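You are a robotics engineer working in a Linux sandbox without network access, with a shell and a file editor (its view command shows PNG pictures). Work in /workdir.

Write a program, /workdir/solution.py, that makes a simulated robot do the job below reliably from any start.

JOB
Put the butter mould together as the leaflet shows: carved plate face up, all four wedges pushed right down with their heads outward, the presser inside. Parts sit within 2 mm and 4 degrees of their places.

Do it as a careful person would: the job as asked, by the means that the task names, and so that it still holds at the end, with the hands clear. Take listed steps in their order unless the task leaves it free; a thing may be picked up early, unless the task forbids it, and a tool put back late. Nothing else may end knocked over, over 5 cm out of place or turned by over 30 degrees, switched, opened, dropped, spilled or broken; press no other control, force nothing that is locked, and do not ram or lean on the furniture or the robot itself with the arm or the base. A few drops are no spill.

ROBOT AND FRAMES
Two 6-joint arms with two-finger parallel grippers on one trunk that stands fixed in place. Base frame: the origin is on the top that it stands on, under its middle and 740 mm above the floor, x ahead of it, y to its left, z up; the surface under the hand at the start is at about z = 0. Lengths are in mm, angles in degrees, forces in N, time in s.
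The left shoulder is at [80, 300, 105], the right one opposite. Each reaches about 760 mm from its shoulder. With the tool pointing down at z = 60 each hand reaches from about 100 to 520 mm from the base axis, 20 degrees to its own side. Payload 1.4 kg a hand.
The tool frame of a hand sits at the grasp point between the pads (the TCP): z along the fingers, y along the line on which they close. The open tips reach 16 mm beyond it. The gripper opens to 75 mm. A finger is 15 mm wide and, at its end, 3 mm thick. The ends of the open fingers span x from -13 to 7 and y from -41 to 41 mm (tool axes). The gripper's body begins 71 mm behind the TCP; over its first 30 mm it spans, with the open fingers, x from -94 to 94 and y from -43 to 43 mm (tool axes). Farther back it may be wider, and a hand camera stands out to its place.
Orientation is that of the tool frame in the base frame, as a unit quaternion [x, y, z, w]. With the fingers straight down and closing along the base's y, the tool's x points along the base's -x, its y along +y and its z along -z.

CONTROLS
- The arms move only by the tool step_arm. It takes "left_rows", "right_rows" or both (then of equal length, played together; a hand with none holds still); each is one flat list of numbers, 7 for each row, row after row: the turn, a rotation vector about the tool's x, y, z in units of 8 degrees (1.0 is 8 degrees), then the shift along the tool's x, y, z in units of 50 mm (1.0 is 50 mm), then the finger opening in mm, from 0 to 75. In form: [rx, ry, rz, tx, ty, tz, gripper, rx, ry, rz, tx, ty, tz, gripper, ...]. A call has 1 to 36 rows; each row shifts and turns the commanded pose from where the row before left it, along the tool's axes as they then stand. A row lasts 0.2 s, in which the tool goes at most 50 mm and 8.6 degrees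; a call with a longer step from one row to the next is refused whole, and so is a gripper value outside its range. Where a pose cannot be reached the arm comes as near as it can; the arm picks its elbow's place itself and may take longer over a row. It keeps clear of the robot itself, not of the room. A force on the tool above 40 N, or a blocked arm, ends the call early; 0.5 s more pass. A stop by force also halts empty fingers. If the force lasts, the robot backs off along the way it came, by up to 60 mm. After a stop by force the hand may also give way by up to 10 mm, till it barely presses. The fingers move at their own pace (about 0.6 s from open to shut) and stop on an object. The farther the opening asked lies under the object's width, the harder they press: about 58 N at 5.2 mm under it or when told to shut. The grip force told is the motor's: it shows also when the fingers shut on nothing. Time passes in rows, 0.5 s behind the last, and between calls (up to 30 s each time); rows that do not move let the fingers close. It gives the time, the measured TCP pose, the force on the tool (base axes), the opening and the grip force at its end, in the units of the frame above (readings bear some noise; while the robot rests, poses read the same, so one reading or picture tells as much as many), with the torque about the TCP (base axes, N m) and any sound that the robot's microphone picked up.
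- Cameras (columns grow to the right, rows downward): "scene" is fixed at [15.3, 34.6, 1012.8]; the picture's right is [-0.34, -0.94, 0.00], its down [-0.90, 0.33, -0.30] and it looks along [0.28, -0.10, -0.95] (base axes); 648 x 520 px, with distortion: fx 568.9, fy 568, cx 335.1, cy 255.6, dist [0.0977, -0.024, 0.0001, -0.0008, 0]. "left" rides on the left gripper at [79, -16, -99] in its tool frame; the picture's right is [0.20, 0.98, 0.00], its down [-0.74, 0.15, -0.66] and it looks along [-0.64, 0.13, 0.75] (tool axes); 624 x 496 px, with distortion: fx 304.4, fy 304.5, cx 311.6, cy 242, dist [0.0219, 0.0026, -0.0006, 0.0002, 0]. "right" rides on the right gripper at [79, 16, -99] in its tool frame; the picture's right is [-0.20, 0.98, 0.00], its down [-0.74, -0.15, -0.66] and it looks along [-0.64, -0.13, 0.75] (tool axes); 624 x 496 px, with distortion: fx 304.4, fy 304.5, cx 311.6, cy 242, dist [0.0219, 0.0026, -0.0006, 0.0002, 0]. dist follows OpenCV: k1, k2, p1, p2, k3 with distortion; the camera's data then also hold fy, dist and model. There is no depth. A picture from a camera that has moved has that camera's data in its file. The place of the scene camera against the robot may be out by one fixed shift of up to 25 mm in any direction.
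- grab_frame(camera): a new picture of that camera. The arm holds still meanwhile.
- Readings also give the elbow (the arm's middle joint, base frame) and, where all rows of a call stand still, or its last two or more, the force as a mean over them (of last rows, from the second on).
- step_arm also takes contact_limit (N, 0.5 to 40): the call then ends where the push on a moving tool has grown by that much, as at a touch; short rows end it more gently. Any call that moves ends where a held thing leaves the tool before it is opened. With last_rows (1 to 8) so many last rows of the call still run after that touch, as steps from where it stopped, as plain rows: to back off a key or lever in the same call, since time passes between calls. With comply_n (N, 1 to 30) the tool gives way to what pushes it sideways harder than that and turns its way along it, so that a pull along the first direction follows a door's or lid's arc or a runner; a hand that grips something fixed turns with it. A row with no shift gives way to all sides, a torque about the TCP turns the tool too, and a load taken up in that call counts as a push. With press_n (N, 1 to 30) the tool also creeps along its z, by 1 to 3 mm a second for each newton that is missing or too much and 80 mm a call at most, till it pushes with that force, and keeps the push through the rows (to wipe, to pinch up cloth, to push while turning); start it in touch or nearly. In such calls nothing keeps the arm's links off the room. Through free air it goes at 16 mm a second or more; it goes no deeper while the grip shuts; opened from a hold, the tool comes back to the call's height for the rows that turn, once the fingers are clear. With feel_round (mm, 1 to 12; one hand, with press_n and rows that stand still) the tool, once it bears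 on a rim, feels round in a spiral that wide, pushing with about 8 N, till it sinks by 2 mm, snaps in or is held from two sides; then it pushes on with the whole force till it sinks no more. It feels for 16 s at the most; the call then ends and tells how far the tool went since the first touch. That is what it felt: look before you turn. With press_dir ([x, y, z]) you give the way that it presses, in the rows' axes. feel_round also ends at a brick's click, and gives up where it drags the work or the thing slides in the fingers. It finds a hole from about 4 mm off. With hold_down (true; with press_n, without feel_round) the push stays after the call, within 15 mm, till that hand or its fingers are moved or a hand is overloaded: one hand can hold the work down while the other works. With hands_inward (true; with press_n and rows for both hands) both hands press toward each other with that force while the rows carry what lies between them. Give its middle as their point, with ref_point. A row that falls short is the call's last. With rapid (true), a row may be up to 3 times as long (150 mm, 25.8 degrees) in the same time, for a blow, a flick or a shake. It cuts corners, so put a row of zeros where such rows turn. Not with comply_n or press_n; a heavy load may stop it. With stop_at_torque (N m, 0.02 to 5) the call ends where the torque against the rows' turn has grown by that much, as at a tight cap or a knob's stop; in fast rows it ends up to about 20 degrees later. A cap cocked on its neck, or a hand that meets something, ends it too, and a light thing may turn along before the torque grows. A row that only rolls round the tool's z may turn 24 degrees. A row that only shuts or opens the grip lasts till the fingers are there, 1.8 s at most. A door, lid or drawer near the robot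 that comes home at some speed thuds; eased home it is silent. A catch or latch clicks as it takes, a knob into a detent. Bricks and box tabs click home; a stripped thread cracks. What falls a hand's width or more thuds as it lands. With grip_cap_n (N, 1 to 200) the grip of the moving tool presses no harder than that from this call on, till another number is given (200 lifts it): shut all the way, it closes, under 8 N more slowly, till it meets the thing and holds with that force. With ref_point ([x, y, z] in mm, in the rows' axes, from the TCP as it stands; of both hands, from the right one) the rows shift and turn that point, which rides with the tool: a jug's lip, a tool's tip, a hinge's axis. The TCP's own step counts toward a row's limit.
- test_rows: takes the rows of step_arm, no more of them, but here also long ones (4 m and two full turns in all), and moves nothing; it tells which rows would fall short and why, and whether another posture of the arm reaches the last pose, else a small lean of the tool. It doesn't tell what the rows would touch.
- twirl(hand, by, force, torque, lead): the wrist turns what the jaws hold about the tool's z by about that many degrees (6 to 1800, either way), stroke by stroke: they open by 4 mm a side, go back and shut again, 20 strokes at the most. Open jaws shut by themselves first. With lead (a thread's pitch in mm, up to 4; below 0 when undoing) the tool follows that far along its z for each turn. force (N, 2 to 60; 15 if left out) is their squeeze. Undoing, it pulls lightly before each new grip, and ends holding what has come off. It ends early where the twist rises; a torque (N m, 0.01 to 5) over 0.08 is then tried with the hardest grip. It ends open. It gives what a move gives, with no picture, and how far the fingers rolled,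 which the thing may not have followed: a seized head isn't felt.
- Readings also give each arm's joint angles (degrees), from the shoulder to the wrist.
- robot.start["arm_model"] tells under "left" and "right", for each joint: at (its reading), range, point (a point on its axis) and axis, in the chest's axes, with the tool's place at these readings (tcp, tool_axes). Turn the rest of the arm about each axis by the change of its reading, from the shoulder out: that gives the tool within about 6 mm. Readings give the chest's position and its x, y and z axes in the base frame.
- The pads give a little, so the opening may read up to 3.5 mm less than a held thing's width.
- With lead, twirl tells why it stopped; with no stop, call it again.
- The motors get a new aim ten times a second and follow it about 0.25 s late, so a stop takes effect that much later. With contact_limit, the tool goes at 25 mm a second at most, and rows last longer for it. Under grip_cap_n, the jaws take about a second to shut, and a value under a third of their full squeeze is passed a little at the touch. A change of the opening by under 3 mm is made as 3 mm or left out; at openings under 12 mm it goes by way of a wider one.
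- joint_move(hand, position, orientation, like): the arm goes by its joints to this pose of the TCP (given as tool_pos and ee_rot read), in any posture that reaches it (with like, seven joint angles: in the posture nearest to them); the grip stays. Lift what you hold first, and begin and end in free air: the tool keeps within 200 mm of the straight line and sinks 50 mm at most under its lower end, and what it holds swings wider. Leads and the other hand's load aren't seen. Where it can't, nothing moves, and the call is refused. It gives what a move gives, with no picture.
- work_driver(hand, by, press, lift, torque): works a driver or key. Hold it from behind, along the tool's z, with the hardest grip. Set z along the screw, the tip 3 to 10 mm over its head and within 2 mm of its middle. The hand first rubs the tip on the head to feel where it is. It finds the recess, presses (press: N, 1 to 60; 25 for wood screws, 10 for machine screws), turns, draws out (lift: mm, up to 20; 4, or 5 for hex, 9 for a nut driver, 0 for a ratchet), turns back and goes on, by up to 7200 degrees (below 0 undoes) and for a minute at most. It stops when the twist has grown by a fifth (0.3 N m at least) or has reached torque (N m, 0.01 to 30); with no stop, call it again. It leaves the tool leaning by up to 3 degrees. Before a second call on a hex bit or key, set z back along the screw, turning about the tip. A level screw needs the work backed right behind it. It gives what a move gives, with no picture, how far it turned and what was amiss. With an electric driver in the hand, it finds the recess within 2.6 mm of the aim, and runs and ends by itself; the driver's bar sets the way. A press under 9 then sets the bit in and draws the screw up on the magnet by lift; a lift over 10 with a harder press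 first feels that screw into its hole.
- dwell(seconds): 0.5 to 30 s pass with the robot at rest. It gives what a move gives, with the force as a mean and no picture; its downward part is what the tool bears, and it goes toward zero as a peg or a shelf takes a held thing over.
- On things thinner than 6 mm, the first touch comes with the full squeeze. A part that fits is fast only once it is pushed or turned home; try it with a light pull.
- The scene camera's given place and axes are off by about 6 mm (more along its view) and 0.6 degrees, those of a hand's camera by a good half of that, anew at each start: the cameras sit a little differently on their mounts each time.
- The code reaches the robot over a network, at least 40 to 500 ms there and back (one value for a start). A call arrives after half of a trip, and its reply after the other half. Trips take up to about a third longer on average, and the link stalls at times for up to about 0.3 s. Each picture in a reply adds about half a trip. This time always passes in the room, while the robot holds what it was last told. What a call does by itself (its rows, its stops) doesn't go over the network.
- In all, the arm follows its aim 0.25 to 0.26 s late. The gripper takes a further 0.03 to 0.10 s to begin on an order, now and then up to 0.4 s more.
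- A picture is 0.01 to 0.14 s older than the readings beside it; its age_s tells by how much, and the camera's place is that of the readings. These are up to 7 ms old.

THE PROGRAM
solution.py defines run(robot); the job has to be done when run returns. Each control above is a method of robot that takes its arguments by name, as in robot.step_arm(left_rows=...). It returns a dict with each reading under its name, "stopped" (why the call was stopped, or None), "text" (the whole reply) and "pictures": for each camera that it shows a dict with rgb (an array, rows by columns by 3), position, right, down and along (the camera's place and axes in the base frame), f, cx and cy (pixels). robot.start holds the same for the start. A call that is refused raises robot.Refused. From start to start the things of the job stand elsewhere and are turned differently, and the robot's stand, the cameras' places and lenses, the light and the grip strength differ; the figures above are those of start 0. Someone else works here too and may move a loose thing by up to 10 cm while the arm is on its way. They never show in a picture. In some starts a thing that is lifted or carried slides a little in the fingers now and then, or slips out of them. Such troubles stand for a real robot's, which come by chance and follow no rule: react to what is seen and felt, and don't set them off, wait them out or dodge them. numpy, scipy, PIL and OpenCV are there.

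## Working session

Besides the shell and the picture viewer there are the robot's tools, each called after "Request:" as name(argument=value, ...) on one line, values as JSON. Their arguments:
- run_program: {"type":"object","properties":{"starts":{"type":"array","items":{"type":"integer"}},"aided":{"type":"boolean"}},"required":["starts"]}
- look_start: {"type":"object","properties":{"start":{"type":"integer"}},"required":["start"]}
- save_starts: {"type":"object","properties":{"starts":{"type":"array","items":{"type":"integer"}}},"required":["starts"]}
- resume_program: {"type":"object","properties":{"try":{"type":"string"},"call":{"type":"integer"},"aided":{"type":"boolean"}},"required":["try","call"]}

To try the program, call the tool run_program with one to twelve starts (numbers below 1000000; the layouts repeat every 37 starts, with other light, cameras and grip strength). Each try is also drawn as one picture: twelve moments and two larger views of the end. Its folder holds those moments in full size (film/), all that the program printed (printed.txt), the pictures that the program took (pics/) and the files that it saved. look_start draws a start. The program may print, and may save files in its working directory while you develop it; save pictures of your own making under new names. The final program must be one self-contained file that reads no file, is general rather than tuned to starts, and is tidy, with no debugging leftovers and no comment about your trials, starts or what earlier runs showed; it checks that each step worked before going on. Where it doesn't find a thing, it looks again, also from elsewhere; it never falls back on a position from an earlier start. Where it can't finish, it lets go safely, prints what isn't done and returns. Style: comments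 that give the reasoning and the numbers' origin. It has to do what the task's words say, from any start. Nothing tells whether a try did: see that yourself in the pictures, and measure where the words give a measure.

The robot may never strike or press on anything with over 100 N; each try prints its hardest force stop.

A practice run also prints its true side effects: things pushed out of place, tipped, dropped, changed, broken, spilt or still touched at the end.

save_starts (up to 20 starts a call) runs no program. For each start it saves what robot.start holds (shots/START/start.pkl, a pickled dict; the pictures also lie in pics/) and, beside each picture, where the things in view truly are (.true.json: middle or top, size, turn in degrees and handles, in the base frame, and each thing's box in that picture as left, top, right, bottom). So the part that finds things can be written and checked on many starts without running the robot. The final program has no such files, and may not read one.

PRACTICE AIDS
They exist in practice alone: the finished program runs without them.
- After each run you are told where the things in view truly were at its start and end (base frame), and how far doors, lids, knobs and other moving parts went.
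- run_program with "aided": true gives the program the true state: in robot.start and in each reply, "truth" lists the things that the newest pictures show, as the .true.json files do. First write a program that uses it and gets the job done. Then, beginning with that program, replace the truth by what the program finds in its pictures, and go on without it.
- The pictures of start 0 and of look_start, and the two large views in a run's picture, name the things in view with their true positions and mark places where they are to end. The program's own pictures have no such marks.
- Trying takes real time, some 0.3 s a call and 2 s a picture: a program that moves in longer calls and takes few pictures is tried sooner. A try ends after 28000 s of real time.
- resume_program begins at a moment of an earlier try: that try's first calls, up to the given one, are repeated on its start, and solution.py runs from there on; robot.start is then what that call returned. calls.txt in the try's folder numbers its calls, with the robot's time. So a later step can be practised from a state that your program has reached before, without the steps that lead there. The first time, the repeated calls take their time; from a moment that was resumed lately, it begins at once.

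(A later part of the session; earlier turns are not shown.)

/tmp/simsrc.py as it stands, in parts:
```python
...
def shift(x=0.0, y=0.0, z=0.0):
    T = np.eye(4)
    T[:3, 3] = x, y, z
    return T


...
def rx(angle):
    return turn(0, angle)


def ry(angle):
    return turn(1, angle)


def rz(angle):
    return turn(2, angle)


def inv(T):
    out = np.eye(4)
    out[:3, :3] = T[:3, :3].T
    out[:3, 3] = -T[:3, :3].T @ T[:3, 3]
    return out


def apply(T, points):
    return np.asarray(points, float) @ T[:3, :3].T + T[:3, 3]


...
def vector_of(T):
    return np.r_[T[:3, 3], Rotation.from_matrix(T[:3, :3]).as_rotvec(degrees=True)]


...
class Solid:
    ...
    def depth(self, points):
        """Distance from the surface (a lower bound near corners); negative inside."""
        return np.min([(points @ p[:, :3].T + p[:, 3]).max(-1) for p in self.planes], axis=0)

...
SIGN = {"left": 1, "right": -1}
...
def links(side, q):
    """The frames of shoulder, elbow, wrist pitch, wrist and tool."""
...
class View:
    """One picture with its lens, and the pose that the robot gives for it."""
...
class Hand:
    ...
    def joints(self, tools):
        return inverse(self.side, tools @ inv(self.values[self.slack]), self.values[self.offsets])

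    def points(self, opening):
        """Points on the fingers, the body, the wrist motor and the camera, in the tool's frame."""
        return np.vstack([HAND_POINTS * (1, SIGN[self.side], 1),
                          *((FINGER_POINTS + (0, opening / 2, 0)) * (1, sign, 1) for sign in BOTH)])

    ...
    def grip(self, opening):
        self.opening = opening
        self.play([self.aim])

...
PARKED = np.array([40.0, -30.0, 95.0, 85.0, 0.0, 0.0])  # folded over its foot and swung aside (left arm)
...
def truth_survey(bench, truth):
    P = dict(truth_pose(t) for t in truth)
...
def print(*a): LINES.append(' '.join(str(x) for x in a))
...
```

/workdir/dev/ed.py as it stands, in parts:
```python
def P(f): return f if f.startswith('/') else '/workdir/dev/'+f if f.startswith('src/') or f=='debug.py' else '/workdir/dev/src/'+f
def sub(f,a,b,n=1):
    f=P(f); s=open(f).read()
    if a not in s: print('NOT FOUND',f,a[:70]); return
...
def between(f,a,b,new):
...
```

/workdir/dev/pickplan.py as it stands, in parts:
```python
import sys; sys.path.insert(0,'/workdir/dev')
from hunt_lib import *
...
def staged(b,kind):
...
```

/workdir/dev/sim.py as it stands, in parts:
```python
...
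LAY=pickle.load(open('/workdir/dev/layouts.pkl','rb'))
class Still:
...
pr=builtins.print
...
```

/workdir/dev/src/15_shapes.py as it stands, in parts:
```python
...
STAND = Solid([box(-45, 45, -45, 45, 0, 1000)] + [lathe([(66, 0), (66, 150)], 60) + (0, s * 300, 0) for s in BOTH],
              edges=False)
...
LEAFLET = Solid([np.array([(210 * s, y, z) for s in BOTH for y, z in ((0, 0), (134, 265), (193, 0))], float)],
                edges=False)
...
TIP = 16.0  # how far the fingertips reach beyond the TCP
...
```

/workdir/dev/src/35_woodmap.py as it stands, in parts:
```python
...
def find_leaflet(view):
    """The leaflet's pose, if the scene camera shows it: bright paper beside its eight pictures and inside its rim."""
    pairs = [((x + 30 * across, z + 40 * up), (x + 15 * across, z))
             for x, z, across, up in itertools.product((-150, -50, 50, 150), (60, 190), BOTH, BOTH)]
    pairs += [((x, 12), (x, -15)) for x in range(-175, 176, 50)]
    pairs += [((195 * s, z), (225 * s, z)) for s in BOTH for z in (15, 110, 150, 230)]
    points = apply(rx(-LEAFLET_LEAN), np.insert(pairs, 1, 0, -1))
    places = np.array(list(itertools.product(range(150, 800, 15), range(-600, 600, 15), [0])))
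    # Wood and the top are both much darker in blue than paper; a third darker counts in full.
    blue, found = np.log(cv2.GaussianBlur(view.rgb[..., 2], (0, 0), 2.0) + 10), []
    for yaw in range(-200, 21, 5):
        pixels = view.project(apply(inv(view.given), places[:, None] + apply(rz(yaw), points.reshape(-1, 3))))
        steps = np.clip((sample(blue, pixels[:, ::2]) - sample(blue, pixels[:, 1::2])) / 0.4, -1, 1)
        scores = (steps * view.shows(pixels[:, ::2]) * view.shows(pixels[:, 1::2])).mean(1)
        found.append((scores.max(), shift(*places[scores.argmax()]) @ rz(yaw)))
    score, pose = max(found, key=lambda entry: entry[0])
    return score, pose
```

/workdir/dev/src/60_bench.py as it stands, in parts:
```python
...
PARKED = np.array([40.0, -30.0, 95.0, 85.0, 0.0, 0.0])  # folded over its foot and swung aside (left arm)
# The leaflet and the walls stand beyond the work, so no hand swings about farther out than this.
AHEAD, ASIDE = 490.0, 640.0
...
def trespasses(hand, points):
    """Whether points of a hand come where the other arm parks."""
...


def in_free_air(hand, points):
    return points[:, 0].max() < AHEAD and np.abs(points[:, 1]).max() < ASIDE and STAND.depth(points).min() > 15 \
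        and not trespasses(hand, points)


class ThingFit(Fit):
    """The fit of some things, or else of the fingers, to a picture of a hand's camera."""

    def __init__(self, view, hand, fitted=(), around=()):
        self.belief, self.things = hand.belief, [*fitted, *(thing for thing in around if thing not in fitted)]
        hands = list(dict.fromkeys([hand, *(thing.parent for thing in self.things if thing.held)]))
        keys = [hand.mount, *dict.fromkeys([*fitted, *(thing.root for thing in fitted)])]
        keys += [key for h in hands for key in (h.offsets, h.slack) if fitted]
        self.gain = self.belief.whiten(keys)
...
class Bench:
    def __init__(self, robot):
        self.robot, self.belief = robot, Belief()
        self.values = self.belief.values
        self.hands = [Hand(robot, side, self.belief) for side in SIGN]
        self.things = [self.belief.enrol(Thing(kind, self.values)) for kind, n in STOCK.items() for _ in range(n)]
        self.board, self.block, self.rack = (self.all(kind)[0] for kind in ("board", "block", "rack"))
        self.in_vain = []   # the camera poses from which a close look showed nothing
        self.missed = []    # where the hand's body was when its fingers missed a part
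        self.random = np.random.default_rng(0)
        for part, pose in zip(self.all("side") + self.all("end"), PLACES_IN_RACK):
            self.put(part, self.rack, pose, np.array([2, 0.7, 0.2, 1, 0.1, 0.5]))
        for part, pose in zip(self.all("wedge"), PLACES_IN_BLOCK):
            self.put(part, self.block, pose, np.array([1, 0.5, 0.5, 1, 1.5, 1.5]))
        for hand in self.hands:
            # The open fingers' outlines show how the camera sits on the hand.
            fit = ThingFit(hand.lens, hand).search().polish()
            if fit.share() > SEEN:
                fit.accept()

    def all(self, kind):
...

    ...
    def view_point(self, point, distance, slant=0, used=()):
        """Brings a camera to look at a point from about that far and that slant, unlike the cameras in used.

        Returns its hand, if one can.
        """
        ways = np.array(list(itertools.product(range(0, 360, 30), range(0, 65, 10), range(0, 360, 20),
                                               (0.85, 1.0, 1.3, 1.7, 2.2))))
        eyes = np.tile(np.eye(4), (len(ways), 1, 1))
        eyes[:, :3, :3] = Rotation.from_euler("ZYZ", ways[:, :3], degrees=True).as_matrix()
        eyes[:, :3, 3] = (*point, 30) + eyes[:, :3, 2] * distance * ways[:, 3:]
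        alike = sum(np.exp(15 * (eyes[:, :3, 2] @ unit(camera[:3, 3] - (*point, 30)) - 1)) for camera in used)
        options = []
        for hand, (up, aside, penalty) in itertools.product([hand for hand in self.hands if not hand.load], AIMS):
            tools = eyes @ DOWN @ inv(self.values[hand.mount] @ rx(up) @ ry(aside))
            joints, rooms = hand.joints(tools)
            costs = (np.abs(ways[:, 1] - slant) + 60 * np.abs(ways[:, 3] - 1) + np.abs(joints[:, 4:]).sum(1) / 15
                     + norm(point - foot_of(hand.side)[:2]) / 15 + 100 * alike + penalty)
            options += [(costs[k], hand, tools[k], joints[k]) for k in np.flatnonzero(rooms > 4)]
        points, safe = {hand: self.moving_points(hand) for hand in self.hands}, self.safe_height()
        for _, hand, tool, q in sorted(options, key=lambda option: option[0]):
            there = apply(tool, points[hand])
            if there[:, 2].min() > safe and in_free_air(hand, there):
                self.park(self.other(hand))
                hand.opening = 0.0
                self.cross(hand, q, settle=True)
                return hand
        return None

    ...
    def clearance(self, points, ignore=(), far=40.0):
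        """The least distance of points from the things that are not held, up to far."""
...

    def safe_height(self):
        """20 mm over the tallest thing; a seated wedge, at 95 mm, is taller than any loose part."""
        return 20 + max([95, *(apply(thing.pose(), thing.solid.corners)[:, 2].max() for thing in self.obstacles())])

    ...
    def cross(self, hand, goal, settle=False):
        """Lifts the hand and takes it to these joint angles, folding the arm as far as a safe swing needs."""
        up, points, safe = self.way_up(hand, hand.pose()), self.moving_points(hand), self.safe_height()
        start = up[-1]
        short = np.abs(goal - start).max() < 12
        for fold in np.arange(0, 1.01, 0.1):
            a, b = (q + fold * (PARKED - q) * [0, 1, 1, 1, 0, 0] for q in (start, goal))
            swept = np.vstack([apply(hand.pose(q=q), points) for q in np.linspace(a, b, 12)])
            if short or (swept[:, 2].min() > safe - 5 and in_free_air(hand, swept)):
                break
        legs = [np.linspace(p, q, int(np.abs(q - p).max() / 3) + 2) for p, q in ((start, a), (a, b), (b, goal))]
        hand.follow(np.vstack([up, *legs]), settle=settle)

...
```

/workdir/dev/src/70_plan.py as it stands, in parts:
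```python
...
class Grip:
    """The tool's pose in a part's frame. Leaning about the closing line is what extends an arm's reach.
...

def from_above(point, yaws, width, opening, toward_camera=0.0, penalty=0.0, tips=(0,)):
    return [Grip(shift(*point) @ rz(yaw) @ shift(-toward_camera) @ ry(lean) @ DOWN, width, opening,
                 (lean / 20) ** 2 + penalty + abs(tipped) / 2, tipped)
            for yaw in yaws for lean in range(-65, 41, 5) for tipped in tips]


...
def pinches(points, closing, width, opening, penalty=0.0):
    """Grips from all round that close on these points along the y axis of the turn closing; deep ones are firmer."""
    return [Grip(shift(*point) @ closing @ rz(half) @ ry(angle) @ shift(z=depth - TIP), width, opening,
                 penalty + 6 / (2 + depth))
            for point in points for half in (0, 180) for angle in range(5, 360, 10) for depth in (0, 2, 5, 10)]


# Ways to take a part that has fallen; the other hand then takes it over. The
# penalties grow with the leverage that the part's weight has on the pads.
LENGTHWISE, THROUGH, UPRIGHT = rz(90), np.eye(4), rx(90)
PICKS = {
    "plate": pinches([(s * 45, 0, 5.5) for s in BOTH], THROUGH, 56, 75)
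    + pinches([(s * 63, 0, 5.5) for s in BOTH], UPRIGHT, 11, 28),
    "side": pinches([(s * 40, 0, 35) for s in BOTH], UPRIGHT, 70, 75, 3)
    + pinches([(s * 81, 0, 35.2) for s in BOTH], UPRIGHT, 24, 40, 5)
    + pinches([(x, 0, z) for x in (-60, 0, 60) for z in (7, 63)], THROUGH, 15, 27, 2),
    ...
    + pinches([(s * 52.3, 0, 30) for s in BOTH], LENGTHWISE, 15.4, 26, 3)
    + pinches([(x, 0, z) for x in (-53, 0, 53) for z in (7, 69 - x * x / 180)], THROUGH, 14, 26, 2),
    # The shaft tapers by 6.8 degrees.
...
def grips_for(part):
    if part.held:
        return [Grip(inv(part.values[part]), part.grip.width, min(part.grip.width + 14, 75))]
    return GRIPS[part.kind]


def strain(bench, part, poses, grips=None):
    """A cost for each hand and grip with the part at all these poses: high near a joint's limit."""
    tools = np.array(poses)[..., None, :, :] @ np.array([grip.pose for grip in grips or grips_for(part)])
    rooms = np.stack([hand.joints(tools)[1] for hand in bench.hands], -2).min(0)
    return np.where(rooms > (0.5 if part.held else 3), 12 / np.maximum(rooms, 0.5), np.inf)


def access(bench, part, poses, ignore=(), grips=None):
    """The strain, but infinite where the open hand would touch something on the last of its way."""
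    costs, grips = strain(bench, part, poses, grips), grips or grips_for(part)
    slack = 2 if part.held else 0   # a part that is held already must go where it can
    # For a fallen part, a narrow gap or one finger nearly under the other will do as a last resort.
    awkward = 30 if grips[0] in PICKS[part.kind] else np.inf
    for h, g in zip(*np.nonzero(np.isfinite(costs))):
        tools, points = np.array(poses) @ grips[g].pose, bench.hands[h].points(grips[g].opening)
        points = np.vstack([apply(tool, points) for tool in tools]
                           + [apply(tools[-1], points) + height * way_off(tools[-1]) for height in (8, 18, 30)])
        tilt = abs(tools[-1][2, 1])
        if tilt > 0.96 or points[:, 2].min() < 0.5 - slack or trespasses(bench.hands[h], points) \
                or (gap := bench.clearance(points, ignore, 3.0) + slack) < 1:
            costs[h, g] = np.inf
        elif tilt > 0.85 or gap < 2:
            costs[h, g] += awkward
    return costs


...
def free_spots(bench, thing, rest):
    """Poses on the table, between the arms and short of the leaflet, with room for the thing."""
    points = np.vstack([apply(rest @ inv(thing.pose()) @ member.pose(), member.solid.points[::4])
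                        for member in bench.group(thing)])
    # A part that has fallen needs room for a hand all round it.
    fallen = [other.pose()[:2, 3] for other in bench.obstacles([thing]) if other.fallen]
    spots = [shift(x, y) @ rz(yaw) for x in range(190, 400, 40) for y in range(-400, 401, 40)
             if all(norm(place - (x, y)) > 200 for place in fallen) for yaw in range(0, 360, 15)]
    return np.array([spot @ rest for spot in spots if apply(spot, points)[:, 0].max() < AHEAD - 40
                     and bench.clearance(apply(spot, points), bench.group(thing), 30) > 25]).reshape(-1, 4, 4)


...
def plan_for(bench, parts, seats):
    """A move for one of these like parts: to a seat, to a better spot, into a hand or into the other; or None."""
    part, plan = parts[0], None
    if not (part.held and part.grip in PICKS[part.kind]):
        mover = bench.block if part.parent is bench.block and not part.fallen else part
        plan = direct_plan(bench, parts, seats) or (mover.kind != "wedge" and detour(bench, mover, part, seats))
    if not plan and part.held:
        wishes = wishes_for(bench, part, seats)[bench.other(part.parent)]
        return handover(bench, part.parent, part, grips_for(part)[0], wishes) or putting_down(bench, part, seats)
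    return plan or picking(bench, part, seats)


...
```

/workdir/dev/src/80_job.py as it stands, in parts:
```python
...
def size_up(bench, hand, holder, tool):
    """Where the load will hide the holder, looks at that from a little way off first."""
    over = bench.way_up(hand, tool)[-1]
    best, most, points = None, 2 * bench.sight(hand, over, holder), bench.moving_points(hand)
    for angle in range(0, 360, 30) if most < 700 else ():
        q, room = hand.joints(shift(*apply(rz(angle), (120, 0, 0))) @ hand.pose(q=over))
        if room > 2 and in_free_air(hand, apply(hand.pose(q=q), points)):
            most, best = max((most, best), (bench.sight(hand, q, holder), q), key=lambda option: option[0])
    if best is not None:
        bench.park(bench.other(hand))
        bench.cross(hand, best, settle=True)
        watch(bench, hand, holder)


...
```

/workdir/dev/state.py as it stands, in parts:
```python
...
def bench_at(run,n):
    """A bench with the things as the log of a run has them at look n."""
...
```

```bash
cd /workdir; cat > /tmp/e.py <<'EOF'
import sys; sys.path.insert(0,'/workdir/dev')
from ed import *
sub('35_woodmap.py','''    score, pose = max(found, key=lambda entry: entry[0])
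    return score, pose
''','''    # In the right place, the score is over 0.7 even behind an arm; one picture off, it stays under 0.6.
    score, pose = max(found, key=lambda entry: entry[0])
    return pose if score > 0.65 else None
''')
between('60_bench.py','def in_free_air(','class ThingFit','')
sub('60_bench.py','''        self.in_vain = []''','''        self.leaflet = find_leaflet(View(robot.start["pictures"]["scene"]))
        self.in_vain = []''')
sub('60_bench.py','''    def safe_height(self):''','''    def off_leaflet(self, points):
        """The scene camera tells the leaflet's place only to about 30 mm."""
        return self.leaflet is None or LEAFLET.depth(apply(inv(self.leaflet), points)).min() > 45

    def in_free_air(self, hand, points):
        return points[:, 0].max() < AHEAD and np.abs(points[:, 1]).max() < ASIDE and not trespasses(hand, points) \\
            and STAND.depth(points).min() > 15 and self.off_leaflet(points)

    def safe_height(self):''')
sub('60_bench.py','safe and in_free_air(hand, there)','safe and self.in_free_air(hand, there)')
sub('60_bench.py','safe - 5 and in_free_air(','safe - 5 and self.in_free_air(')
sub('60_bench.py','# The leaflet and the walls stand beyond the work, so no hand swings about farther out than this.','# The walls stand beyond the work, and as a rule the leaflet too, so no hand swings about farther out than this.')
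sub('70_plan.py','safe and in_free_air(','safe and bench.in_free_air(')
sub('80_job.py','room > 2 and in_free_air(','room > 2 and bench.in_free_air(')
sub('70_plan.py','''apply(spot, points)[:, 0].max() < AHEAD - 40
                     and bench''','''apply(spot, points)[:, 0].max() < AHEAD - 40
                     and bench.off_leaflet(apply(spot, points))
                     and bench''')
EOF
python3 /tmp/e.py; grep -n "in_free_air" dev/src/*; cat dev/dry.py; cat > /tmp/l3.py <<'EOF'
import sys; sys.path.insert(0,'/workdir/dev')
from sim import *
from pickplan import chain, staged
L=list(LAY[1]); L.append(dict(name='drying rack',centre=[761,63,10],foot_top_z=[0,20],yaw=-86.))
b=Bench(Still(1)); truth_survey(b,L)
seats=staged(b,'end')
for part in b.all('end'):
    grips=PICKS['end']; c=strain(b,part,[part.pose()],grips); l=strain(b,part,[shift(z=18)@part.pose()],grips); a=access(b,part,[part.pose()],(),grips)
    for h,g in zip(*np.nonzero(np.isfinite(c))):
        T=part.pose()@grips[g].pose; P=apply(T,b.hands[h].points(grips[g].opening))
        if P[:,2].min()>0: pr(h,vector_of(grips[g].pose)[:3],round(np.degrees(np.arccos(-T[2,2]))),c[h,g].round(1),l[h,g].round(1),a[h,g].round(1),round(b.clearance(P),1),P[:,2].min().round(1))
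EOF
python3 /tmp/l3.py
```

```text
dev/src/60_bench.py:217:            if there[:, 2].min() > safe and self.in_free_air(hand, there):
dev/src/60_bench.py:406:    def in_free_air(self, hand, points):
dev/src/60_bench.py:442:            if short or (swept[:, 2].min() > safe - 5 and self.in_free_air(hand, swept)):
dev/src/70_plan.py:316:        return points[:, 2].min() > safe and bench.in_free_air(hand, points) \
dev/src/80_job.py:104:        if room > 2 and bench.in_free_air(hand, apply(hand.pose(q=q), points)):
"""Runs solution.py on an ideal robot without pictures: catches typos and reach errors."""
import sys,pickle,os,numpy as np
from scipy.spatial.transform import Rotation
os.makedirs('/tmp/dry',exist_ok=True)
g={};exec(compile(open('/workdir/solution.py').read(),'/workdir/solution.py','exec'),g)
S=int(sys.argv[1]);start=pickle.load(open(f'/workdir/shots/{S}/start.pkl','rb'));start['truth']=pickle.load(open('/workdir/dev/layouts.pkl','rb'))[S%37]
os.chdir('/tmp/dry')
class Rb:
    class Refused(Exception): pass
    def __init__(s):
        s.start=start;s.r={k:v for k,v in start.items() if k not in('pictures','truth')};s.r['stopped']=None;s.T={};s.n=0
        for sd in('left','right'):
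            T=g['shift'](*start[sd+'_tool_pos']);T[:3,:3]=Rotation.from_quat(start[sd+'_ee_rot']).as_matrix();s.T[sd]=T
        s.M={sd:g['inv'](s.T[sd])@g['View'](start['pictures'][sd]).given for sd in s.T}
    def step_arm(s,**k):
        for sd in s.T:
            for r in np.reshape(k.get(sd+'_rows',[]),(-1,7)):
                assert np.linalg.norm(r[:3])*8<=8.6 and np.linalg.norm(r[3:6])<=1,r
                s.T[sd]=s.T[sd]@g['pose_of'](np.r_[r[3:6]*50,r[:3]*8]);s.r[sd+'_finger_gap']=r[6] or Rb.w;s.r['t']+=.2
                assert g['inverse'](sd,s.T[sd])[1]>-.5,g['inverse'](sd,s.T[sd])
            s.r[sd+'_tool_pos']=list(s.T[sd][:3,3]);s.r[sd+'_ee_rot']=list(Rotation.from_matrix(s.T[sd][:3,:3]).as_quat())
        return dict(s.r)
    def dwell(s,seconds): return dict(s.r)
    def grab_frame(s,camera):
        p=dict(start['pictures'][camera]);C=s.T[camera]@s.M[camera];p.update(rgb=p['rgb']*0,position=C[:3,3],right=C[:3,0],down=C[:3,1],along=C[:3,2])
        return {'pictures':{camera:p},'stopped':None}

def hunt(self,p): pass
g["Bench"].hunt=hunt
def search(self,wanted):
    if not self.board.known: g['truth_survey'](self,start['truth'])
g['Bench'].search=search
def look(self,hand,doubtful=(),view=None,patient=False): return {}
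g['Bench'].look=look
_grasp=g['grasp']
def grasp(b,p):
    Rb.w=p.grip.width; _grasp(b,p)
g['grasp']=grasp
Rb.w=0
r=Rb();g['run'](r);print('t',r.r['t'])
0 [-67.5    0.    60.16] 65 3.0 inf 3.0 5.7 2.3
0 [-65.69   0.    59.31] 65 3.3 inf 3.3 5.7 1.4
1 [-67.5    0.    60.16] 65 2.7 3.9 2.7 5.7 2.3
1 [-65.69   0.    59.31] 65 3.0 inf 3.0 5.7 1.4
1 [-62.97   0.    58.04] 65 3.7 inf inf 5.7 0.2
```

```bash
cd /workdir; cat > /tmp/e.py <<'EOF'
import sys; sys.path.insert(0,'/workdir/dev')
from ed import *
sub('70_plan.py','''def from_above(''','''class Pinch(Grip):
    """A makeshift grip on a part that has fallen or stands far off; the other hand then takes it over."""


def from_above(''')
sub('70_plan.py','''    return [Grip(shift(*point) @ closing @ rz(half) @ ry(angle) @ shift(z=depth - TIP), width, opening,
                 penalty''','''    return [Pinch(shift(*point) @ closing @ rz(half) @ ry(angle) @ shift(z=depth - TIP), width, opening,
                  penalty''')
sub('70_plan.py','''# Ways to take a part that has fallen; the other hand then takes it over. The
# penalties grow with the leverage that the part's weight has on the pads.''','''# The penalties grow with the leverage that the part's weight has on the pads.''')
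sub('70_plan.py','69 - x * x / 180','69 - x * x / 250')
between('70_plan.py','    tools = np.array(poses)[..., None, :, :]','def access(','''    grips = grips or grips_for(part)
    tools = np.array(poses)[..., None, :, :] @ np.array([grip.pose for grip in grips])
    rooms = np.stack([hand.joints(tools)[1] for hand in bench.hands], -2).min(0)
    least = 0.5 if part.held or isinstance(grips[0], Pinch) else 3
    return np.where(rooms > least, 12 / np.maximum(rooms, least), np.inf)


''')
sub('70_plan.py','''    # For a fallen part, a narrow gap or one finger nearly under the other will do as a last resort.
    awkward = 30 if grips[0] in PICKS[part.kind] else np.inf''','''    # For a pinch, a narrow gap or one finger nearly under the other will do as a last resort.
    awkward = 30 if isinstance(grips[0], Pinch) else np.inf''')
sub('70_plan.py','part.held and part.grip in PICKS[part.kind]','part.held and isinstance(part.grip, Pinch)')
sub('70_plan.py','''        return [Grip(inv(part.values''','''        return [Grip(inv(part.values''')
EOF
python3 /tmp/e.py; python3 /tmp/l3.py; python3 /tmp/l1.py; python3 dev/build.py debug; python3 dev/dry.py 0 | tail -2
```

```text
0 [-67.5    0.    64.53] 65 3.2 5.3 3.2 5.7 6.6
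0 [-65.69   0.    63.68] 65 3.6 6.5 3.6 5.7 5.8
0 [-62.97   0.    62.41] 65 4.5 9.7 4.5 5.7 4.5
0 [-58.44   0.    60.3 ] 65 7.6 inf 7.6 5.7 2.4
1 [-67.5    0.    64.53] 65 2.9 4.5 2.9 5.7 6.6
1 [-65.69   0.    63.68] 65 3.3 5.4 3.3 5.7 5.8
1 [-62.97   0.    62.41] 65 4.1 7.9 4.1 5.7 4.5
1 [-58.44   0.    60.3 ] 65 6.9 inf 6.9 5.7 2.4
plate SEAT l w56 lean10 c2 1s
side PICK l w15 lean65 c7 10s | HO>r w15 c3 leans 56/59 0s | SEAT r w15 lean25 c1 0s
side PICK l w15 lean65 c30 3s | HO>r w15 c6 leans 69/67 0s | SEAT r w15 lean40 c2 0s
end PICK l w14 lean65 c13 2s | HO>r w14 c3 leans 56/56 0s | SEAT r w14 lean19 c1 0s
end PICK r w14 lean65 c11 2s | HO>l w14 c2 leans 62/68 0s | SEAT l w14 lean10 c1 0s
wedge SEAT r w7 lean14 c2 1s
wedge SEAT r w7 lean35 c5 0s
wedge TABLE block r w44 lean4 c1 2s | SEAT l w7 lean4 c3 1s
wedge TABLE block r w44 lean0 c1 2s | SEAT l w20 lean45 c7 0s
presser SEAT l w28 lean29 c4 1s
[{'name': 'butter mould leaflet', 'centre': [575.0, -252.0, 133.0], 'size': [420.0, 193.0, 265.0], 'yaw': -167.0, 'tilt': 0, 'foot_top_z': [0.0, 265.0], 'box': [345, -14, 642, 504]}]
INSPECTED c208 t307 [ 0.  0. 27.] / END c209 t310 real 10
t 309.599999999991
```

Request:
run_program(starts=[1,38], aided=true)

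```text
start 1: the program ran to its end; ended at 538 s after 202 calls; force stops 0; side effects: none; picture: runs/028_start1/film.png
truly, at the start (base frame, mm): mould board middle [455.0, 48.0, 12.0], turned 84.0 degrees; carved plate middle [212.0, -32.0, 6.0], turned -171.0 degrees; mould side middle [755.0, 141.0, 43.0], turned -176.0 degrees; arched mould end middle [763.0, 37.0, 46.0], turned -86.0 degrees; wedge middle [284.0, -160.0, 43.0], turned -156.0 degrees; wedge middle [250.0, -175.0, 43.0], turned -156.0 degrees; mould side middle [759.0, 89.0, 43.0], turned -176.0 degrees; arched mould end middle [767.0, -15.0, 46.0], turned -86.0 degrees; wedge middle [215.0, -190.0, 43.0], turned -156.0 degrees; wedge middle [180.0, -206.0, 43.0], turned -156.0 degrees; butter presser middle [212.0, 174.0, 42.0], turned -120.0 degrees; butter mould leaflet middle [575.0, -252.0, 133.0], turned -167.0 degrees; wedge block middle [235.0, -181.0, 15.0], turned -156.0 degrees
truly, at the end (base frame, mm): mould board middle [455.0, 48.0, 12.0], turned 84.0 degrees; carved plate middle [455.0, 48.0, 22.0], turned -96.0 degrees; mould side middle [418.0, 52.0, 46.0], turned 84.0 degrees; arched mould end middle [763.0, 37.0, 46.0], turned -86.0 degrees; wedge middle [284.0, -160.0, 43.0], turned -156.0 degrees; wedge middle [250.0, -175.0, 43.0], turned -156.0 degrees; mould side middle [491.0, 44.0, 46.0], turned 84.0 degrees; arched mould end middle [767.0, -15.0, 46.0], turned -86.0 degrees; wedge middle [215.0, -190.0, 43.0], turned -156.0 degrees; wedge middle [180.0, -206.0, 43.0], turned -156.0 degrees; butter presser middle [212.0, 174.0, 42.0], turned -120.0 degrees; wedge block middle [235.0, -181.0, 15.0], turned -156.0 degrees
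NG None / SETBACK c199 t526 no hand can move the end / Not done, because no hand can move the end. Not in place: en / END c202 t538 real 543

start 38: the program ran to its end; ended at 584 s after 226 calls; force stops 0; side effects: none; picture: runs/028_start38/film.png
truly, at the start (base frame, mm): mould board middle [455.0, 48.0, 12.0], turned 84.0 degrees; carved plate middle [212.0, -32.0, 6.0], turned -171.0 degrees; mould side middle [755.0, 141.0, 43.0], turned -176.0 degrees; arched mould end middle [763.0, 37.0, 46.0], turned -86.0 degrees; wedge middle [284.0, -160.0, 43.0], turned -156.0 degrees; wedge middle [250.0, -175.0, 43.0], turned -156.0 degrees; mould side middle [759.0, 89.0, 43.0], turned -176.0 degrees; arched mould end middle [767.0, -15.0, 46.0], turned -86.0 degrees; wedge middle [215.0, -190.0, 43.0], turned -156.0 degrees; wedge middle [180.0, -206.0, 43.0], turned -156.0 degrees; butter presser middle [212.0, 174.0, 42.0], turned -120.0 degrees; butter mould leaflet middle [575.0, -252.0, 133.0], turned -167.0 degrees; wedge block middle [235.0, -181.0, 15.0], turned -156.0 degrees
truly, at the end (base frame, mm): mould board middle [456.0, 48.0, 12.0], turned 85.0 degrees; carved plate middle [455.0, 48.0, 22.0], turned -95.0 degrees; mould side middle [420.0, 52.0, 46.0], turned 85.0 degrees; arched mould end middle [763.0, 37.0, 46.0], turned -86.0 degrees; wedge middle [284.0, -160.0, 43.0], turned -156.0 degrees; wedge middle [250.0, -175.0, 43.0], turned -156.0 degrees; mould side middle [492.0, 45.0, 46.0], turned 84.0 degrees; arched mould end middle [767.0, -15.0, 46.0], turned -86.0 degrees; wedge middle [215.0, -190.0, 43.0], turned -156.0 degrees; wedge middle [180.0, -206.0, 43.0], turned -156.0 degrees; butter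 presser middle [212.0, 174.0, 42.0], turned -120.0 degrees; wedge block middle [235.0, -181.0, 15.0], turned -156.0 degrees
NG None / SETBACK c223 t574 no hand can move the end / Not done, because no hand can move the end. Not in place: en / END c226 t584 real 609
```

```bash
cd /workdir; for s in 1 38; do echo == $s; grep -v "^  look\|^    " runs/028_start$s/debug.txt | cut -c1-190 | head -60; done; python3 - <<'EOF'
import pickle,numpy as np
np.set_printoptions(suppress=True,precision=2)
for s in (1,38):
    log=pickle.load(open(f'/workdir/runs/028_start{s}/log.pkl','rb'))
    for side in ('left','right'): print(s,side,[l for l in log if l['side']==side][-1]['offsets'])
    print([(k,T[:3,3]) for k,T,h in log[-1]['things'] if k in('end','board')])
EOF
```

```text
== 1
   places (3.4s) pre 2.00 (220,170,59) pre 2.00 (220,170,-120) pre 1.99 (225,-40,-172) pre 1.99 (225,-40,7) blo 1.99 (245,-195,-157) blo 1.99 (245,-195,22) rac 1.97 (780,60,-82) pla 1.97 (22
   places (1.0s) pre 1.99 (215,180,59) pre 1.99 (215,180,-120) pla 1.91 (215,180,59) pla 1.91 (215,180,-120) blo 1.86 (210,180,52) blo 1.86 (210,180,-127) pre 1.67 (215,185,-172) pre 1.67 (2
   carved 0.08
   carved 0.07
   carved 0.08
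   carved 0.08
  IDENT 1 l call 5 (1.9s) pre 221/0.95 | REJ pre 227/0.92 | REJ pla 198/0.81 | REJ pla 202/0.81 | REJ wed 60/0.17 wed 61/0.31 wed 59/0.20 wed 69/0.04 blo 178/0.42 | REJ wed 61/0.13 wed 69/0.
FORGET c8 t27 presser [215.47 174.97   0.  ]
   places (1.1s) blo 1.83 (220,-205,29) blo 1.82 (220,-205,-149) pre 1.80 (245,-205,22) pre 1.80 (245,-205,-157) pla 1.78 (240,-205,29) pla 1.78 (240,-205,-149) blo 1.61 (275,-195,-165) blo 
   carved 0.09
   carved 0.07
   carved 0.11
   carved 0.11
   carved 0.05
   carved 0.09
  IDENT 3 r call 8 (2.5s) wed 57/0.93 wed 57/0.96 wed 67/0.96 wed 76/0.84 blo 179/0.93 | REJ pre 225/0.27 | REJ pre 227/0.34 | REJ pla 198/0.38 | REJ pla 196/0.38 | REJ wed 48/0.04 wed 52/0.
   places (0.7s) rac 1.95 (760,65,-90) rac 1.95 (760,60,90) pre 1.91 (775,-10,-172) pre 1.91 (775,-10,7) pre 1.85 (760,35,-112) pre 1.85 (760,35,67) rac 1.78 (760,115,90) rac 1.76 (760,10,-9
   carved 0.36
   carved 0.29
   carved 0.37
   carved 0.38
  IDENT 5 l call 11 (2.1s) sid 124/0.93 sid 102/0.99 end 106/0.94 end 123/0.95 rac 287/0.92 | REJ sid 161/0.29 sid 138/0.33 end 54/0.61 end 92/0.59 rac 300/0.86 | REJ pre 157/0.50 | REJ pre 
   places (1.0s) pla 1.98 (225,-35,-172) pla 1.98 (225,-35,7) pre 1.98 (225,-35,-172) pre 1.98 (225,-35,7) pre 1.58 (210,-40,59) pre 1.58 (210,-40,-120) pla 1.49 (280,-25,14) pla 1.49 (280,-
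   carved 0.23
   carved 0.23
   carved 0.22
   carved 0.22
  IDENT 7 r call 14 (1.7s) pla 174/0.72 | REJ pla 174/0.70 | REJ pre 209/0.63 | REJ pre 207/0.63
   places (0.9s) boa 1.73 (465,50,-97) boa 1.73 (465,50,82) pre 1.72 (470,110,157) pre 1.72 (470,110,-22) pre 1.66 (455,-30,157) pre 1.66 (455,-30,-22) boa 1.56 (470,105,82) boa 1.56 (470,10
   carved 0.09
   carved 0.16
   carved 0.10
   carved 0.10
  IDENT 9 l call 17 (2.1s) boa 488/0.96 | REJ boa 489/0.95 | REJ pre 162/0.22 | REJ pre 172/0.18 | REJ pre 185/0.17 | REJ pre 174/0.17 | REJ boa 435/0.65 | REJ boa 439/0.65
   places (0.9s) pre 1.15 (255,620,112) pre 1.15 (255,620,-67) pre 1.15 (255,585,7) pre 1.15 (255,585,-172)
   STOPPED 21 stopped in row 15 (right hand): the arm was blocked (forearm on something outside); the commanded pose is now the measured one
SETBACK c21 t77 stopped in row 15 (right hand): the arm was blocked (forearm on something outside); the commanded pose is now the measured one
SETBACK c24 t81 right hand out of reach, approached as far as the arm can
   places (1.0s) pre 2.00 (220,170,59) pre 2.00 (220,170,-120) pre 1.51 (200,115,-112) pre 1.51 (200,115,67)
   places (0.7s) pre 1.99 (220,170,59) pre 1.99 (220,170,-120) pre 1.67 (225,180,-172) pre 1.67 (225,180,7)
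   carved 0.08
   carved 0.08
  IDENT 12 l call 30 (1.1s) pre 223/0.95 | REJ pre 222/0.90
PLAN c30 t93 plate left lean 5  width 56 from [223.71 -33.78   0.  ] to board [ 0.  0. 16.] cost 1.8
  grasped gap 54.9 err [ 0.79  0.    2.55  0.    0.25 -0.  ]
  lifted c40 t110 err [0.31 0.1  1.72 0.32 0.19 0.01]
  sized up c42 t117 94
  brought c52 t136 [ 0.73  0.25 -0.27 -0.12 -0.08 -0.06] inhand [ 0.38  0.17  1.81  0.59 -0.    0.1 ]
  down c55 t140 [ 0.3   0.18  0.11  0.3  -0.12  0.12] [ 1.4 -0.2  2.9]
PICK c60 t146 side left width 15 [-65.44   0.    65.54   0.   115.     0.  ] lean 65 from [767.11 144.09   8.01] cost 7.2
  grasped gap 14.3 err [4.28 0.   1.52 0.   0.39 0.  ]
  lifted c71 t169 err [ 3.57 -0.02  1.56  0.04  0.19 -0.17]
HANDOVER c71 t169 side to right width 15 [  15.     -0.     60.   -175.73    0.     38.96] at [372.47 -13.58 159.84  47.35 -15.64 -79.03] cost 3.9
  grasped gap 14.6 err [-0.48  0.    0.91  0.   -0.19  0.  ]
  handed c86 t206 err [ 0.72 -0.07  1.18  0.21 -0.13 -0.15]
PLAN c86 t206 side right lean 25  width 15 from [364.76  -4.42 140.37] to board [  0.  -36.5  11. ] cost 1.7
  sized up c88 t211 224
  brought c94 t223 [-0.06 -0.31  0.49 -0.13 -0.15 -0.06] inhand [-0.   -0.09 -0.07  0.03 -0.12 -0.04]
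  down c97 t228 [-0.08  0.56 -0.65  0.26  0.13 -0.1 ] [1.4 1.2 0.9]
PICK c102 t234 side left width 15 [-65.44   0.    65.54   0.   115.     0.  ] lean 65 from [773.41 100.71   8.09] cost 30.4
== 38
   places (3.4s) pre 1.99 (210,175,59) pre 1.99 (210,175,-120) pla 1.99 (210,170,59) pla 1.99 (210,170,-120) blo 1.98 (230,-185,22) blo 1.98 (230,-185,-157) pla 1.98 (210,-35,-172) pla 1.98 
   places (1.0s) pre 1.99 (215,180,59) pre 1.99 (215,180,-120) pla 1.91 (215,180,59) pla 1.91 (215,180,-120) blo 1.85 (210,180,-127) blo 1.85 (210,180,52) pre 1.69 (215,185,-172) pre 1.69 (2
   carved 0.07
   carved 0.07
   carved 0.08
   carved 0.07
   carved 0.16
   carved 0.17
  IDENT 1 l call 5 (2.1s) pre 222/0.92 | REJ pre 224/0.89 | REJ pla 193/0.77 | REJ pla 191/0.78 | REJ wed 58/0.16 wed 62/0.31 wed 60/0.28 wed 54/0.13 blo 170/0.46 | REJ wed 64/0.16 wed 66/0.
   places (0.8s) blo 1.95 (250,-185,-157) blo 1.95 (250,-185,22) pla 1.81 (275,-175,-157) pla 1.81 (275,-175,22) pla 1.55 (220,-195,22) pla 1.55 (220,-195,-157) rac 1.40 (265,-170,180) rac 1
   carved 0.22
   carved 0.22
  IDENT 3 r call 8 (1.5s) wed 56/0.98 wed 61/0.92 wed 66/0.91 wed 70/0.90 blo 205/0.98 | REJ wed 72/0.42 wed 67/0.39 wed 62/0.60 wed 61/0.69 blo 201/0.97 | REJ pla 182/0.35 | REJ pla 183/0.3
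   places (0.7s) pla 1.94 (220,-35,-172) pla 1.94 (220,-35,7) pla 1.47 (275,-25,7) pla 1.47 (275,-25,-172) rac 1.36 (250,-50,157) rac 1.36 (240,-40,-7) rac 1.33 (235,-35,-149) boa 1.29 (280,
   carved 0.25
   carved 0.25
  IDENT 5 r call 10 (1.0s) pla 167/0.78 | REJ pla 167/0.76
   places (0.5s) rac 1.97 (775,65,-82) rac 1.94 (775,65,90) rac 1.76 (760,70,142) rac 1.74 (780,10,-82) boa 1.59 (775,50,112) boa 1.59 (775,50,-67) boa 1.49 (820,125,14) boa 1.49 (820,125,-1
  IDENT 7 l call 13 (1.6s) sid 170/0.91 sid 108/0.95 end 129/0.88 end 121/0.88 rac 341/0.81 | REJ sid 142/0.42 sid 167/0.57 end 74/0.84 end 119/0.50 rac 362/0.80 | REJ sid 165/0.30 sid 186/0
   places (0.8s) boa 1.75 (465,50,82) boa 1.75 (465,50,-97) boa 1.57 (475,105,82) boa 1.57 (475,105,-97)
  IDENT 9 l call 16 (1.5s) REJ boa 480/0.94 | boa 482/0.94 | REJ boa 415/0.65 | REJ boa 412/0.66
PLAN c16 t56 plate left lean 5  width 56 from [223.53 -34.31   0.  ] to board [ 0.  0. 16.] cost 1.8
  grasped gap 55.1 err [ 0.19  0.    2.02  0.   -0.04 -0.  ]
  lifted c26 t75 err [ 0.19  0.16  1.64  0.06 -0.41 -0.07]
  sized up c28 t82 93
  brought c34 t94 [-0.4   0.67 -0.27  0.06 -0.08 -0.05] inhand [-0.2   0.08  1.47  0.24 -0.23 -0.12]
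  down c37 t99 [ 0.31 -0.02  0.09  0.06  0.    0.06] [ 2.2 -0.5  3.1]
PICK c42 t105 side left width 15 [-65.44   0.    65.54   0.   115.     0.  ] lean 65 from [767.38 144.86   7.99] cost 103.3
  grasped gap 14.4 err [2.38 0.   0.75 0.   0.05 0.  ]
  lifted c53 t131 err [ 1.88  0.04  0.92 -0.42  0.47  0.33]
HANDOVER c53 t131 side to right width 15 [  15.     -0.     60.   -173.87    0.     46.59] at [317.49 -46.26 135.79  36.02 -28.22 -93.3 ] cost 4.1
  grasped gap 14.4 err [ 0.16  0.    1.13  0.   -0.06  0.  ]
  handed c68 t169 err [ 0.21  0.05  1.11  0.13  0.1  -0.06]
PLAN c68 t169 side right lean 30  width 15 from [312.57 -40.82 120.57] to board [  0.  -36.5  11. ] cost 1.0
  sized up c70 t174 163
  brought c78 t190 [ 0.35 -0.11 -0.35  0.04  0.28  0.13] inhand [ 0.43 -0.02  0.16  0.04 -0.47 -0.2 ]
  down c81 t194 [-0.38  0.22 -0.5   0.13  0.19  0.13] [1.1 0.3 1.1]
PLAN c86 t200 side left lean 20  width 15 from [435.57  62.17   5.85] to board [  0.  -36.5  11. ] cost 2.5
  grasped gap 14.4 err [-0.22  0.   -0.74  0.   -0.25  0.  ]
  lifted c97 t225 err [-2.11  0.23 -3.09  0.28 -3.   -0.  ]
  sized up c97 t225 321
  brought c103 t238 [-0.18  0.04  0.84  0.18 -0.13 -0.04] inhand [-2.11  0.12 -3.43  0.21 -3.41  0.1 ]
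  down c106 t242 [ 0.69  0.68 -0.44  0.28 -0.1   0.01] [-0.4 -0.6  0.3]
PICK c111 t248 side left width 15 [-65.44   0.    65.54   0.   115.     0.  ] lean 65 from [773.86 101.62   8.1 ] cost 104.2
  grasped gap 14.4 err [4.62 0.   1.01 0.   0.25 0.  ]
  lifted c122 t273 err [ 3.61 -0.04  0.9  -0.17  0.44  0.16]
HANDOVER c122 t273 side to right width 15 [  15.     -0.     60.   -166.3     0.     68.88] at [272.71 -48.85 159.92  33.21 -13.89 -82.73] cost 8.5
  grasped gap 14.4 err [-0.54  0.    0.6   0.   -0.02  0.  ]
  handed c137 t310 err [-0.83 -0.1   0.35  0.01 -0.2  -0.1 ]
PLAN c137 t310 side right lean 45  width 15 from [267.52 -42.4  146.49] to board [ 0.  36.5 11. ] cost 2.5
  sized up c137 t310 133
  brought c145 t326 [-0.22  0.87  1.59  0.18 -0.08  0.28] inhand [ 0.08  0.02 -0.02  0.02  0.04 -0.01]
rub side 4 z 5.2
  circled [-3.35  2.44  6.    0.44  0.92  0.15] [2.2 0.2 1.5]
rub side 7 z 6.3
  circled [-3.63  4.06  6.64  0.56  1.13  0.2 ] [2.  0.3 0.8]
SETBACK c152 t344 the side has gone down beside its seat
PLAN c156 t350 side right lean 45  width 15 from [517.92  58.63 121.48] to board [ 0.  36.5 11. ] cost 2.3
  sized up c156 t350 131
  brought c164 t363 [-0.47 -0.4   0.01 -0.11  0.05  0.2 ] inhand [ 0.02  0.   -0.    0.06  0.03 -0.01]
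1 left [ 1.42  0.2  -0.63 -1.47 -0.1   1.67]
1 right [ 1.11 -0.31 -0.43 -4.62 -0.81  0.44]
[('board', array([470.79,  55.94,   0.  ])), ('end', array([779.49,  52.79,   8.1 ])), ('end', array([784.44,   0.94,   8.07]))]
38 left [ 1.48  0.2  -0.65 -1.44 -0.15  1.41]
38 right [ 1.29 -0.17 -0.63 -4.38 -0.78  0.56]
[('board', array([471.58,  56.67,   0.  ])), ('end', array([779.64,  53.23,   8.18])), ('end', array([784.66,   1.31,   8.16]))]
```

View /workdir/runs/028_start1/film.png

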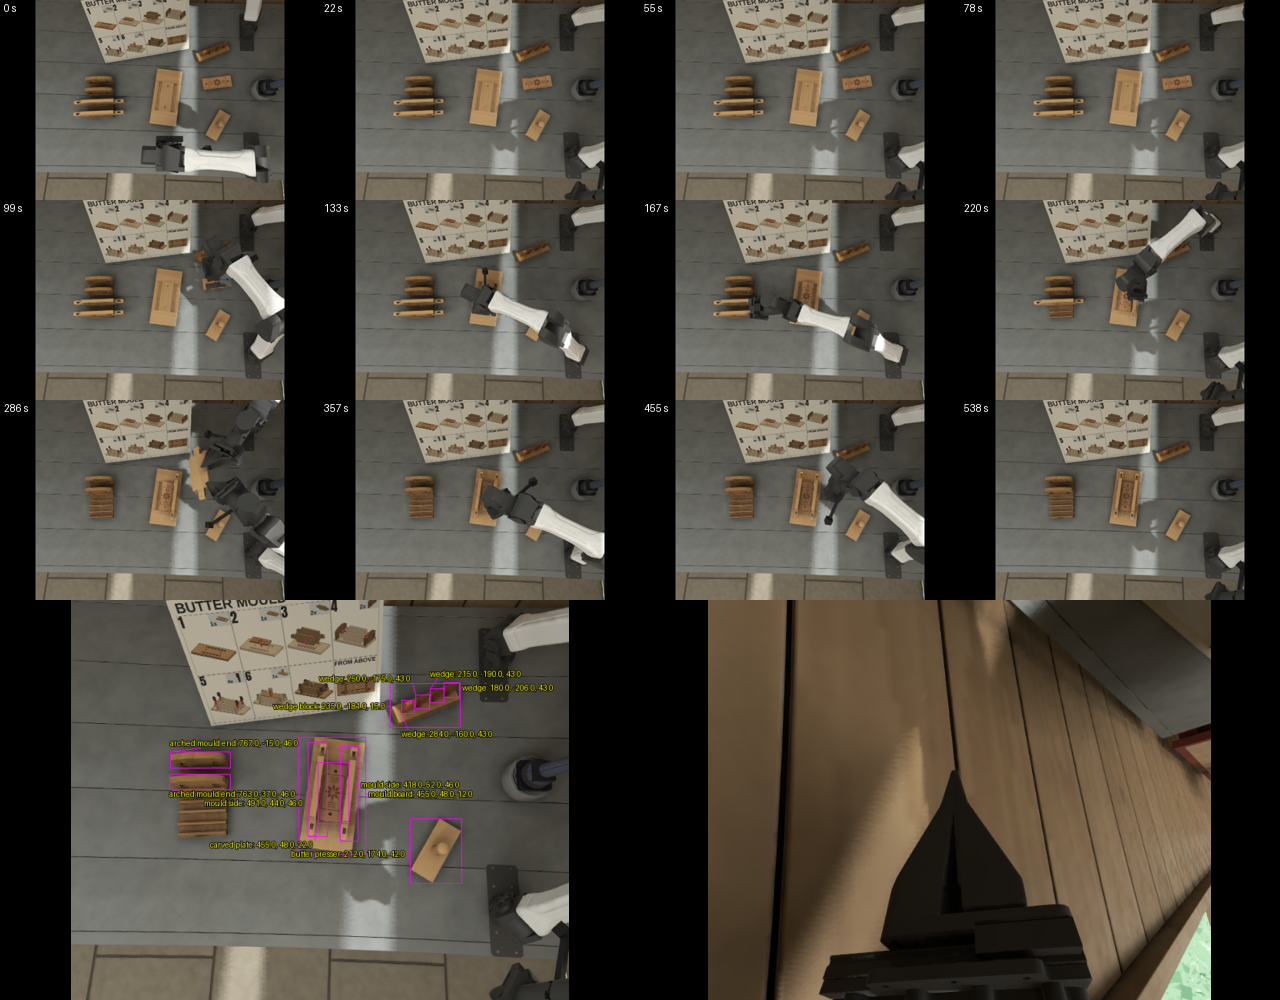

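```bash
cd /workdir; sed -n 18,26p runs/028_start1/calls.txt | cut -c1-260; grep -n -B3 -A6 "FORGET c8" runs/028_start1/debug.txt | cut -c1-260; cat > /tmp/l4.py <<'EOF'
import sys; sys.path.insert(0,'/workdir/dev')
from state import *
M=pickle.load(open('runs/028_start1/moves.pkl','rb'))
for m in M:
    if 19<=m['call']<=28: pr(m['call'],m['side'],m['q0'].round(),m['q'].round(),[T[:3,3].round() for T in links(m['side'],m['q0'])[1:]],m['who'])
pr([T[:3,3].round() for T in links('right',PARKED*[-1,1,1,1,1,1])])
log=pickle.load(open('runs/028_start1/log.pkl','rb'))
b,hand,steps=bench_at('028_start1',len(log)-1)
for h in b.hands: b.values[h.slack]=np.eye(4)
for part in b.all('end'):
    pr(vector_of(part.pose()))
    out=[]
    for x in (-57,-54,54,57):
      for z in (58,60):
        for half in (0,180):
          for angle in range(0,360,2):
            for yaw in (-20,-10,0,10,20):
             for tip in (-10,0,10):
              G=rx(tip)@shift(x,0,z)@rz(yaw)@rz(half)@ry(angle)@shift(z=-TIP); T=part.pose()@G
              if not -0.6<T[2,2]<0.1 or T[0,2]<0 or T[0,3]>770: continue
              for h in b.hands:
                q,room=h.joints(T)
                if room>-3:
                    P=apply(T,h.points(26)); c=min(b.clearance(P,[part],10.),P[:,2].min())
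                    if c>0: out.append((round(float(room),1),round(c,1),h.side,x,z,yaw,tip,round(np.degrees(np.arccos(-T[2,2]))),q.round()))
    out.sort(key=lambda t:-t[0])
    for side in SIGN:
      for f in (lambda o:o[5]==0==o[6],lambda o:abs(o[5])<=10 and o[6]==0,lambda o:o[5]==0, lambda o:True):
        for o in [o for o in out if o[2]==side and f(o)][:2]: pr('   ',*o)
EOF
python3 /tmp/l4.py
```

```text
18 67.4 s step_arm
19 67.6 s grab_frame
20 73.1 s step_arm
21 76.8 s step_arm
22 78.3 s step_arm
23 79.2 s step_arm
24 80.8 s step_arm
25 81.8 s step_arm
26 82.8 s step_arm
6-   carved 0.08
7-   carved 0.08
8-  IDENT 1 l call 5 (1.9s) pre 221/0.95 | REJ pre 227/0.92 | REJ pla 198/0.81 | REJ pla 202/0.81 | REJ wed 60/0.17 wed 61/0.31 wed 59/0.20 wed 69/0.04 blo 178/0.42 | REJ wed 61/0.13 wed 69/0.22 wed 61/0.21 wed 58/0.16 blo 179/0.44
9:FORGET c8 t27 presser [215.47 174.97   0.  ]
10-  look 2 r call 8 (0.1s) REJ pre 144/0.22 | REJ pre 144/0.22 | REJ pre 143/0.24
11-   places (1.1s) blo 1.83 (220,-205,29) blo 1.82 (220,-205,-149) pre 1.80 (245,-205,22) pre 1.80 (245,-205,-157) pla 1.78 (240,-205,29) pla 1.78 (240,-205,-149) blo 1.61 (275,-195,-165) blo 1.61 (275,-195,7)
12-   carved 0.09
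13-   carved 0.07
14-   carved 0.11
15-   carved 0.11
20 left [ 55. -20.  89.  82. -20.  91.] [ 40. -30.  95.  85.  -0.   0.] [array([ 20., 243., 353.]), array([138., 412., 498.]), array([159., 441., 433.]), array([279., 442., 310.])] cross park
22 left [ 40. -30.  95.  85.  -0.   0.] [ 41. -30.  94.  85.  -1.   0.] [array([-25., 228., 334.]), array([125., 355., 492.]), array([153., 379., 428.]), array([189., 407., 262.])] recover g
23 right [-57. -28.  93.  89.  16. -68.] [-55. -27.  93.  89.  14. -70.] [array([   5., -214.,  339.]), array([ 111., -379.,  497.]), array([ 128., -407.,  430.]), array([ 227., -404.,  289.])] recover g
25 left [ 41. -30.  94.  85.  -1.   0.] [ 41. -29.  94.  85.  -1.   1.] [array([-24., 228., 335.]), array([125., 356., 493.]), array([153., 380., 429.]), array([190., 407., 263.])] recover g
26 right [-52. -27.  93.  88.  13. -65.] [-51. -27.  93.  88.  12. -65.] [array([  -1., -221.,  340.]), array([ 121., -378.,  495.]), array([ 140., -404.,  428.]), array([ 231., -398.,  282.])] recover g
27 right [-51. -27.  93.  88.  12. -65.] [-40. -30.  95.  85.  -0.  -0.] [array([  -4., -220.,  339.]), array([ 120., -376.,  495.]), array([ 141., -402.,  429.]), array([ 232., -397.,  283.])] cross park
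[array([  75., -313.,  105.]), array([ -26., -228.,  334.]), array([ 125., -354.,  492.]), array([ 153., -378.,  427.]), array([ 188., -407.,  261.])]Traceback (most recent call last):
  File "/tmp/l4.py", line 8, in <module>
    b,hand,steps=bench_at('028_start1',len(log)-1)
                 ~~~~~~~~^^^^^^^^^^^^^^^^^^^^^^^^^
  File "/workdir/dev/state.py", line 6, in bench_at
    b=bench_for(S%37); steps=mould_seats(b.board)
  File "/workdir/dev/sim.py", line 12, in bench_for
    b=Bench(Still(S)); truth_survey(b,LAY[S%37]); return b
                       ~~~~~~~~~~~~^^^^^^^^^^^^^
  File "/tmp/simsrc.py", line 2453, in truth_survey
    for k in ('board','plate','presser','block','rack'): bench.put(bench.all(k)[0], None, P[k], flat(2,1))
                                                                                          ~^^^
KeyError: 'rack'
```

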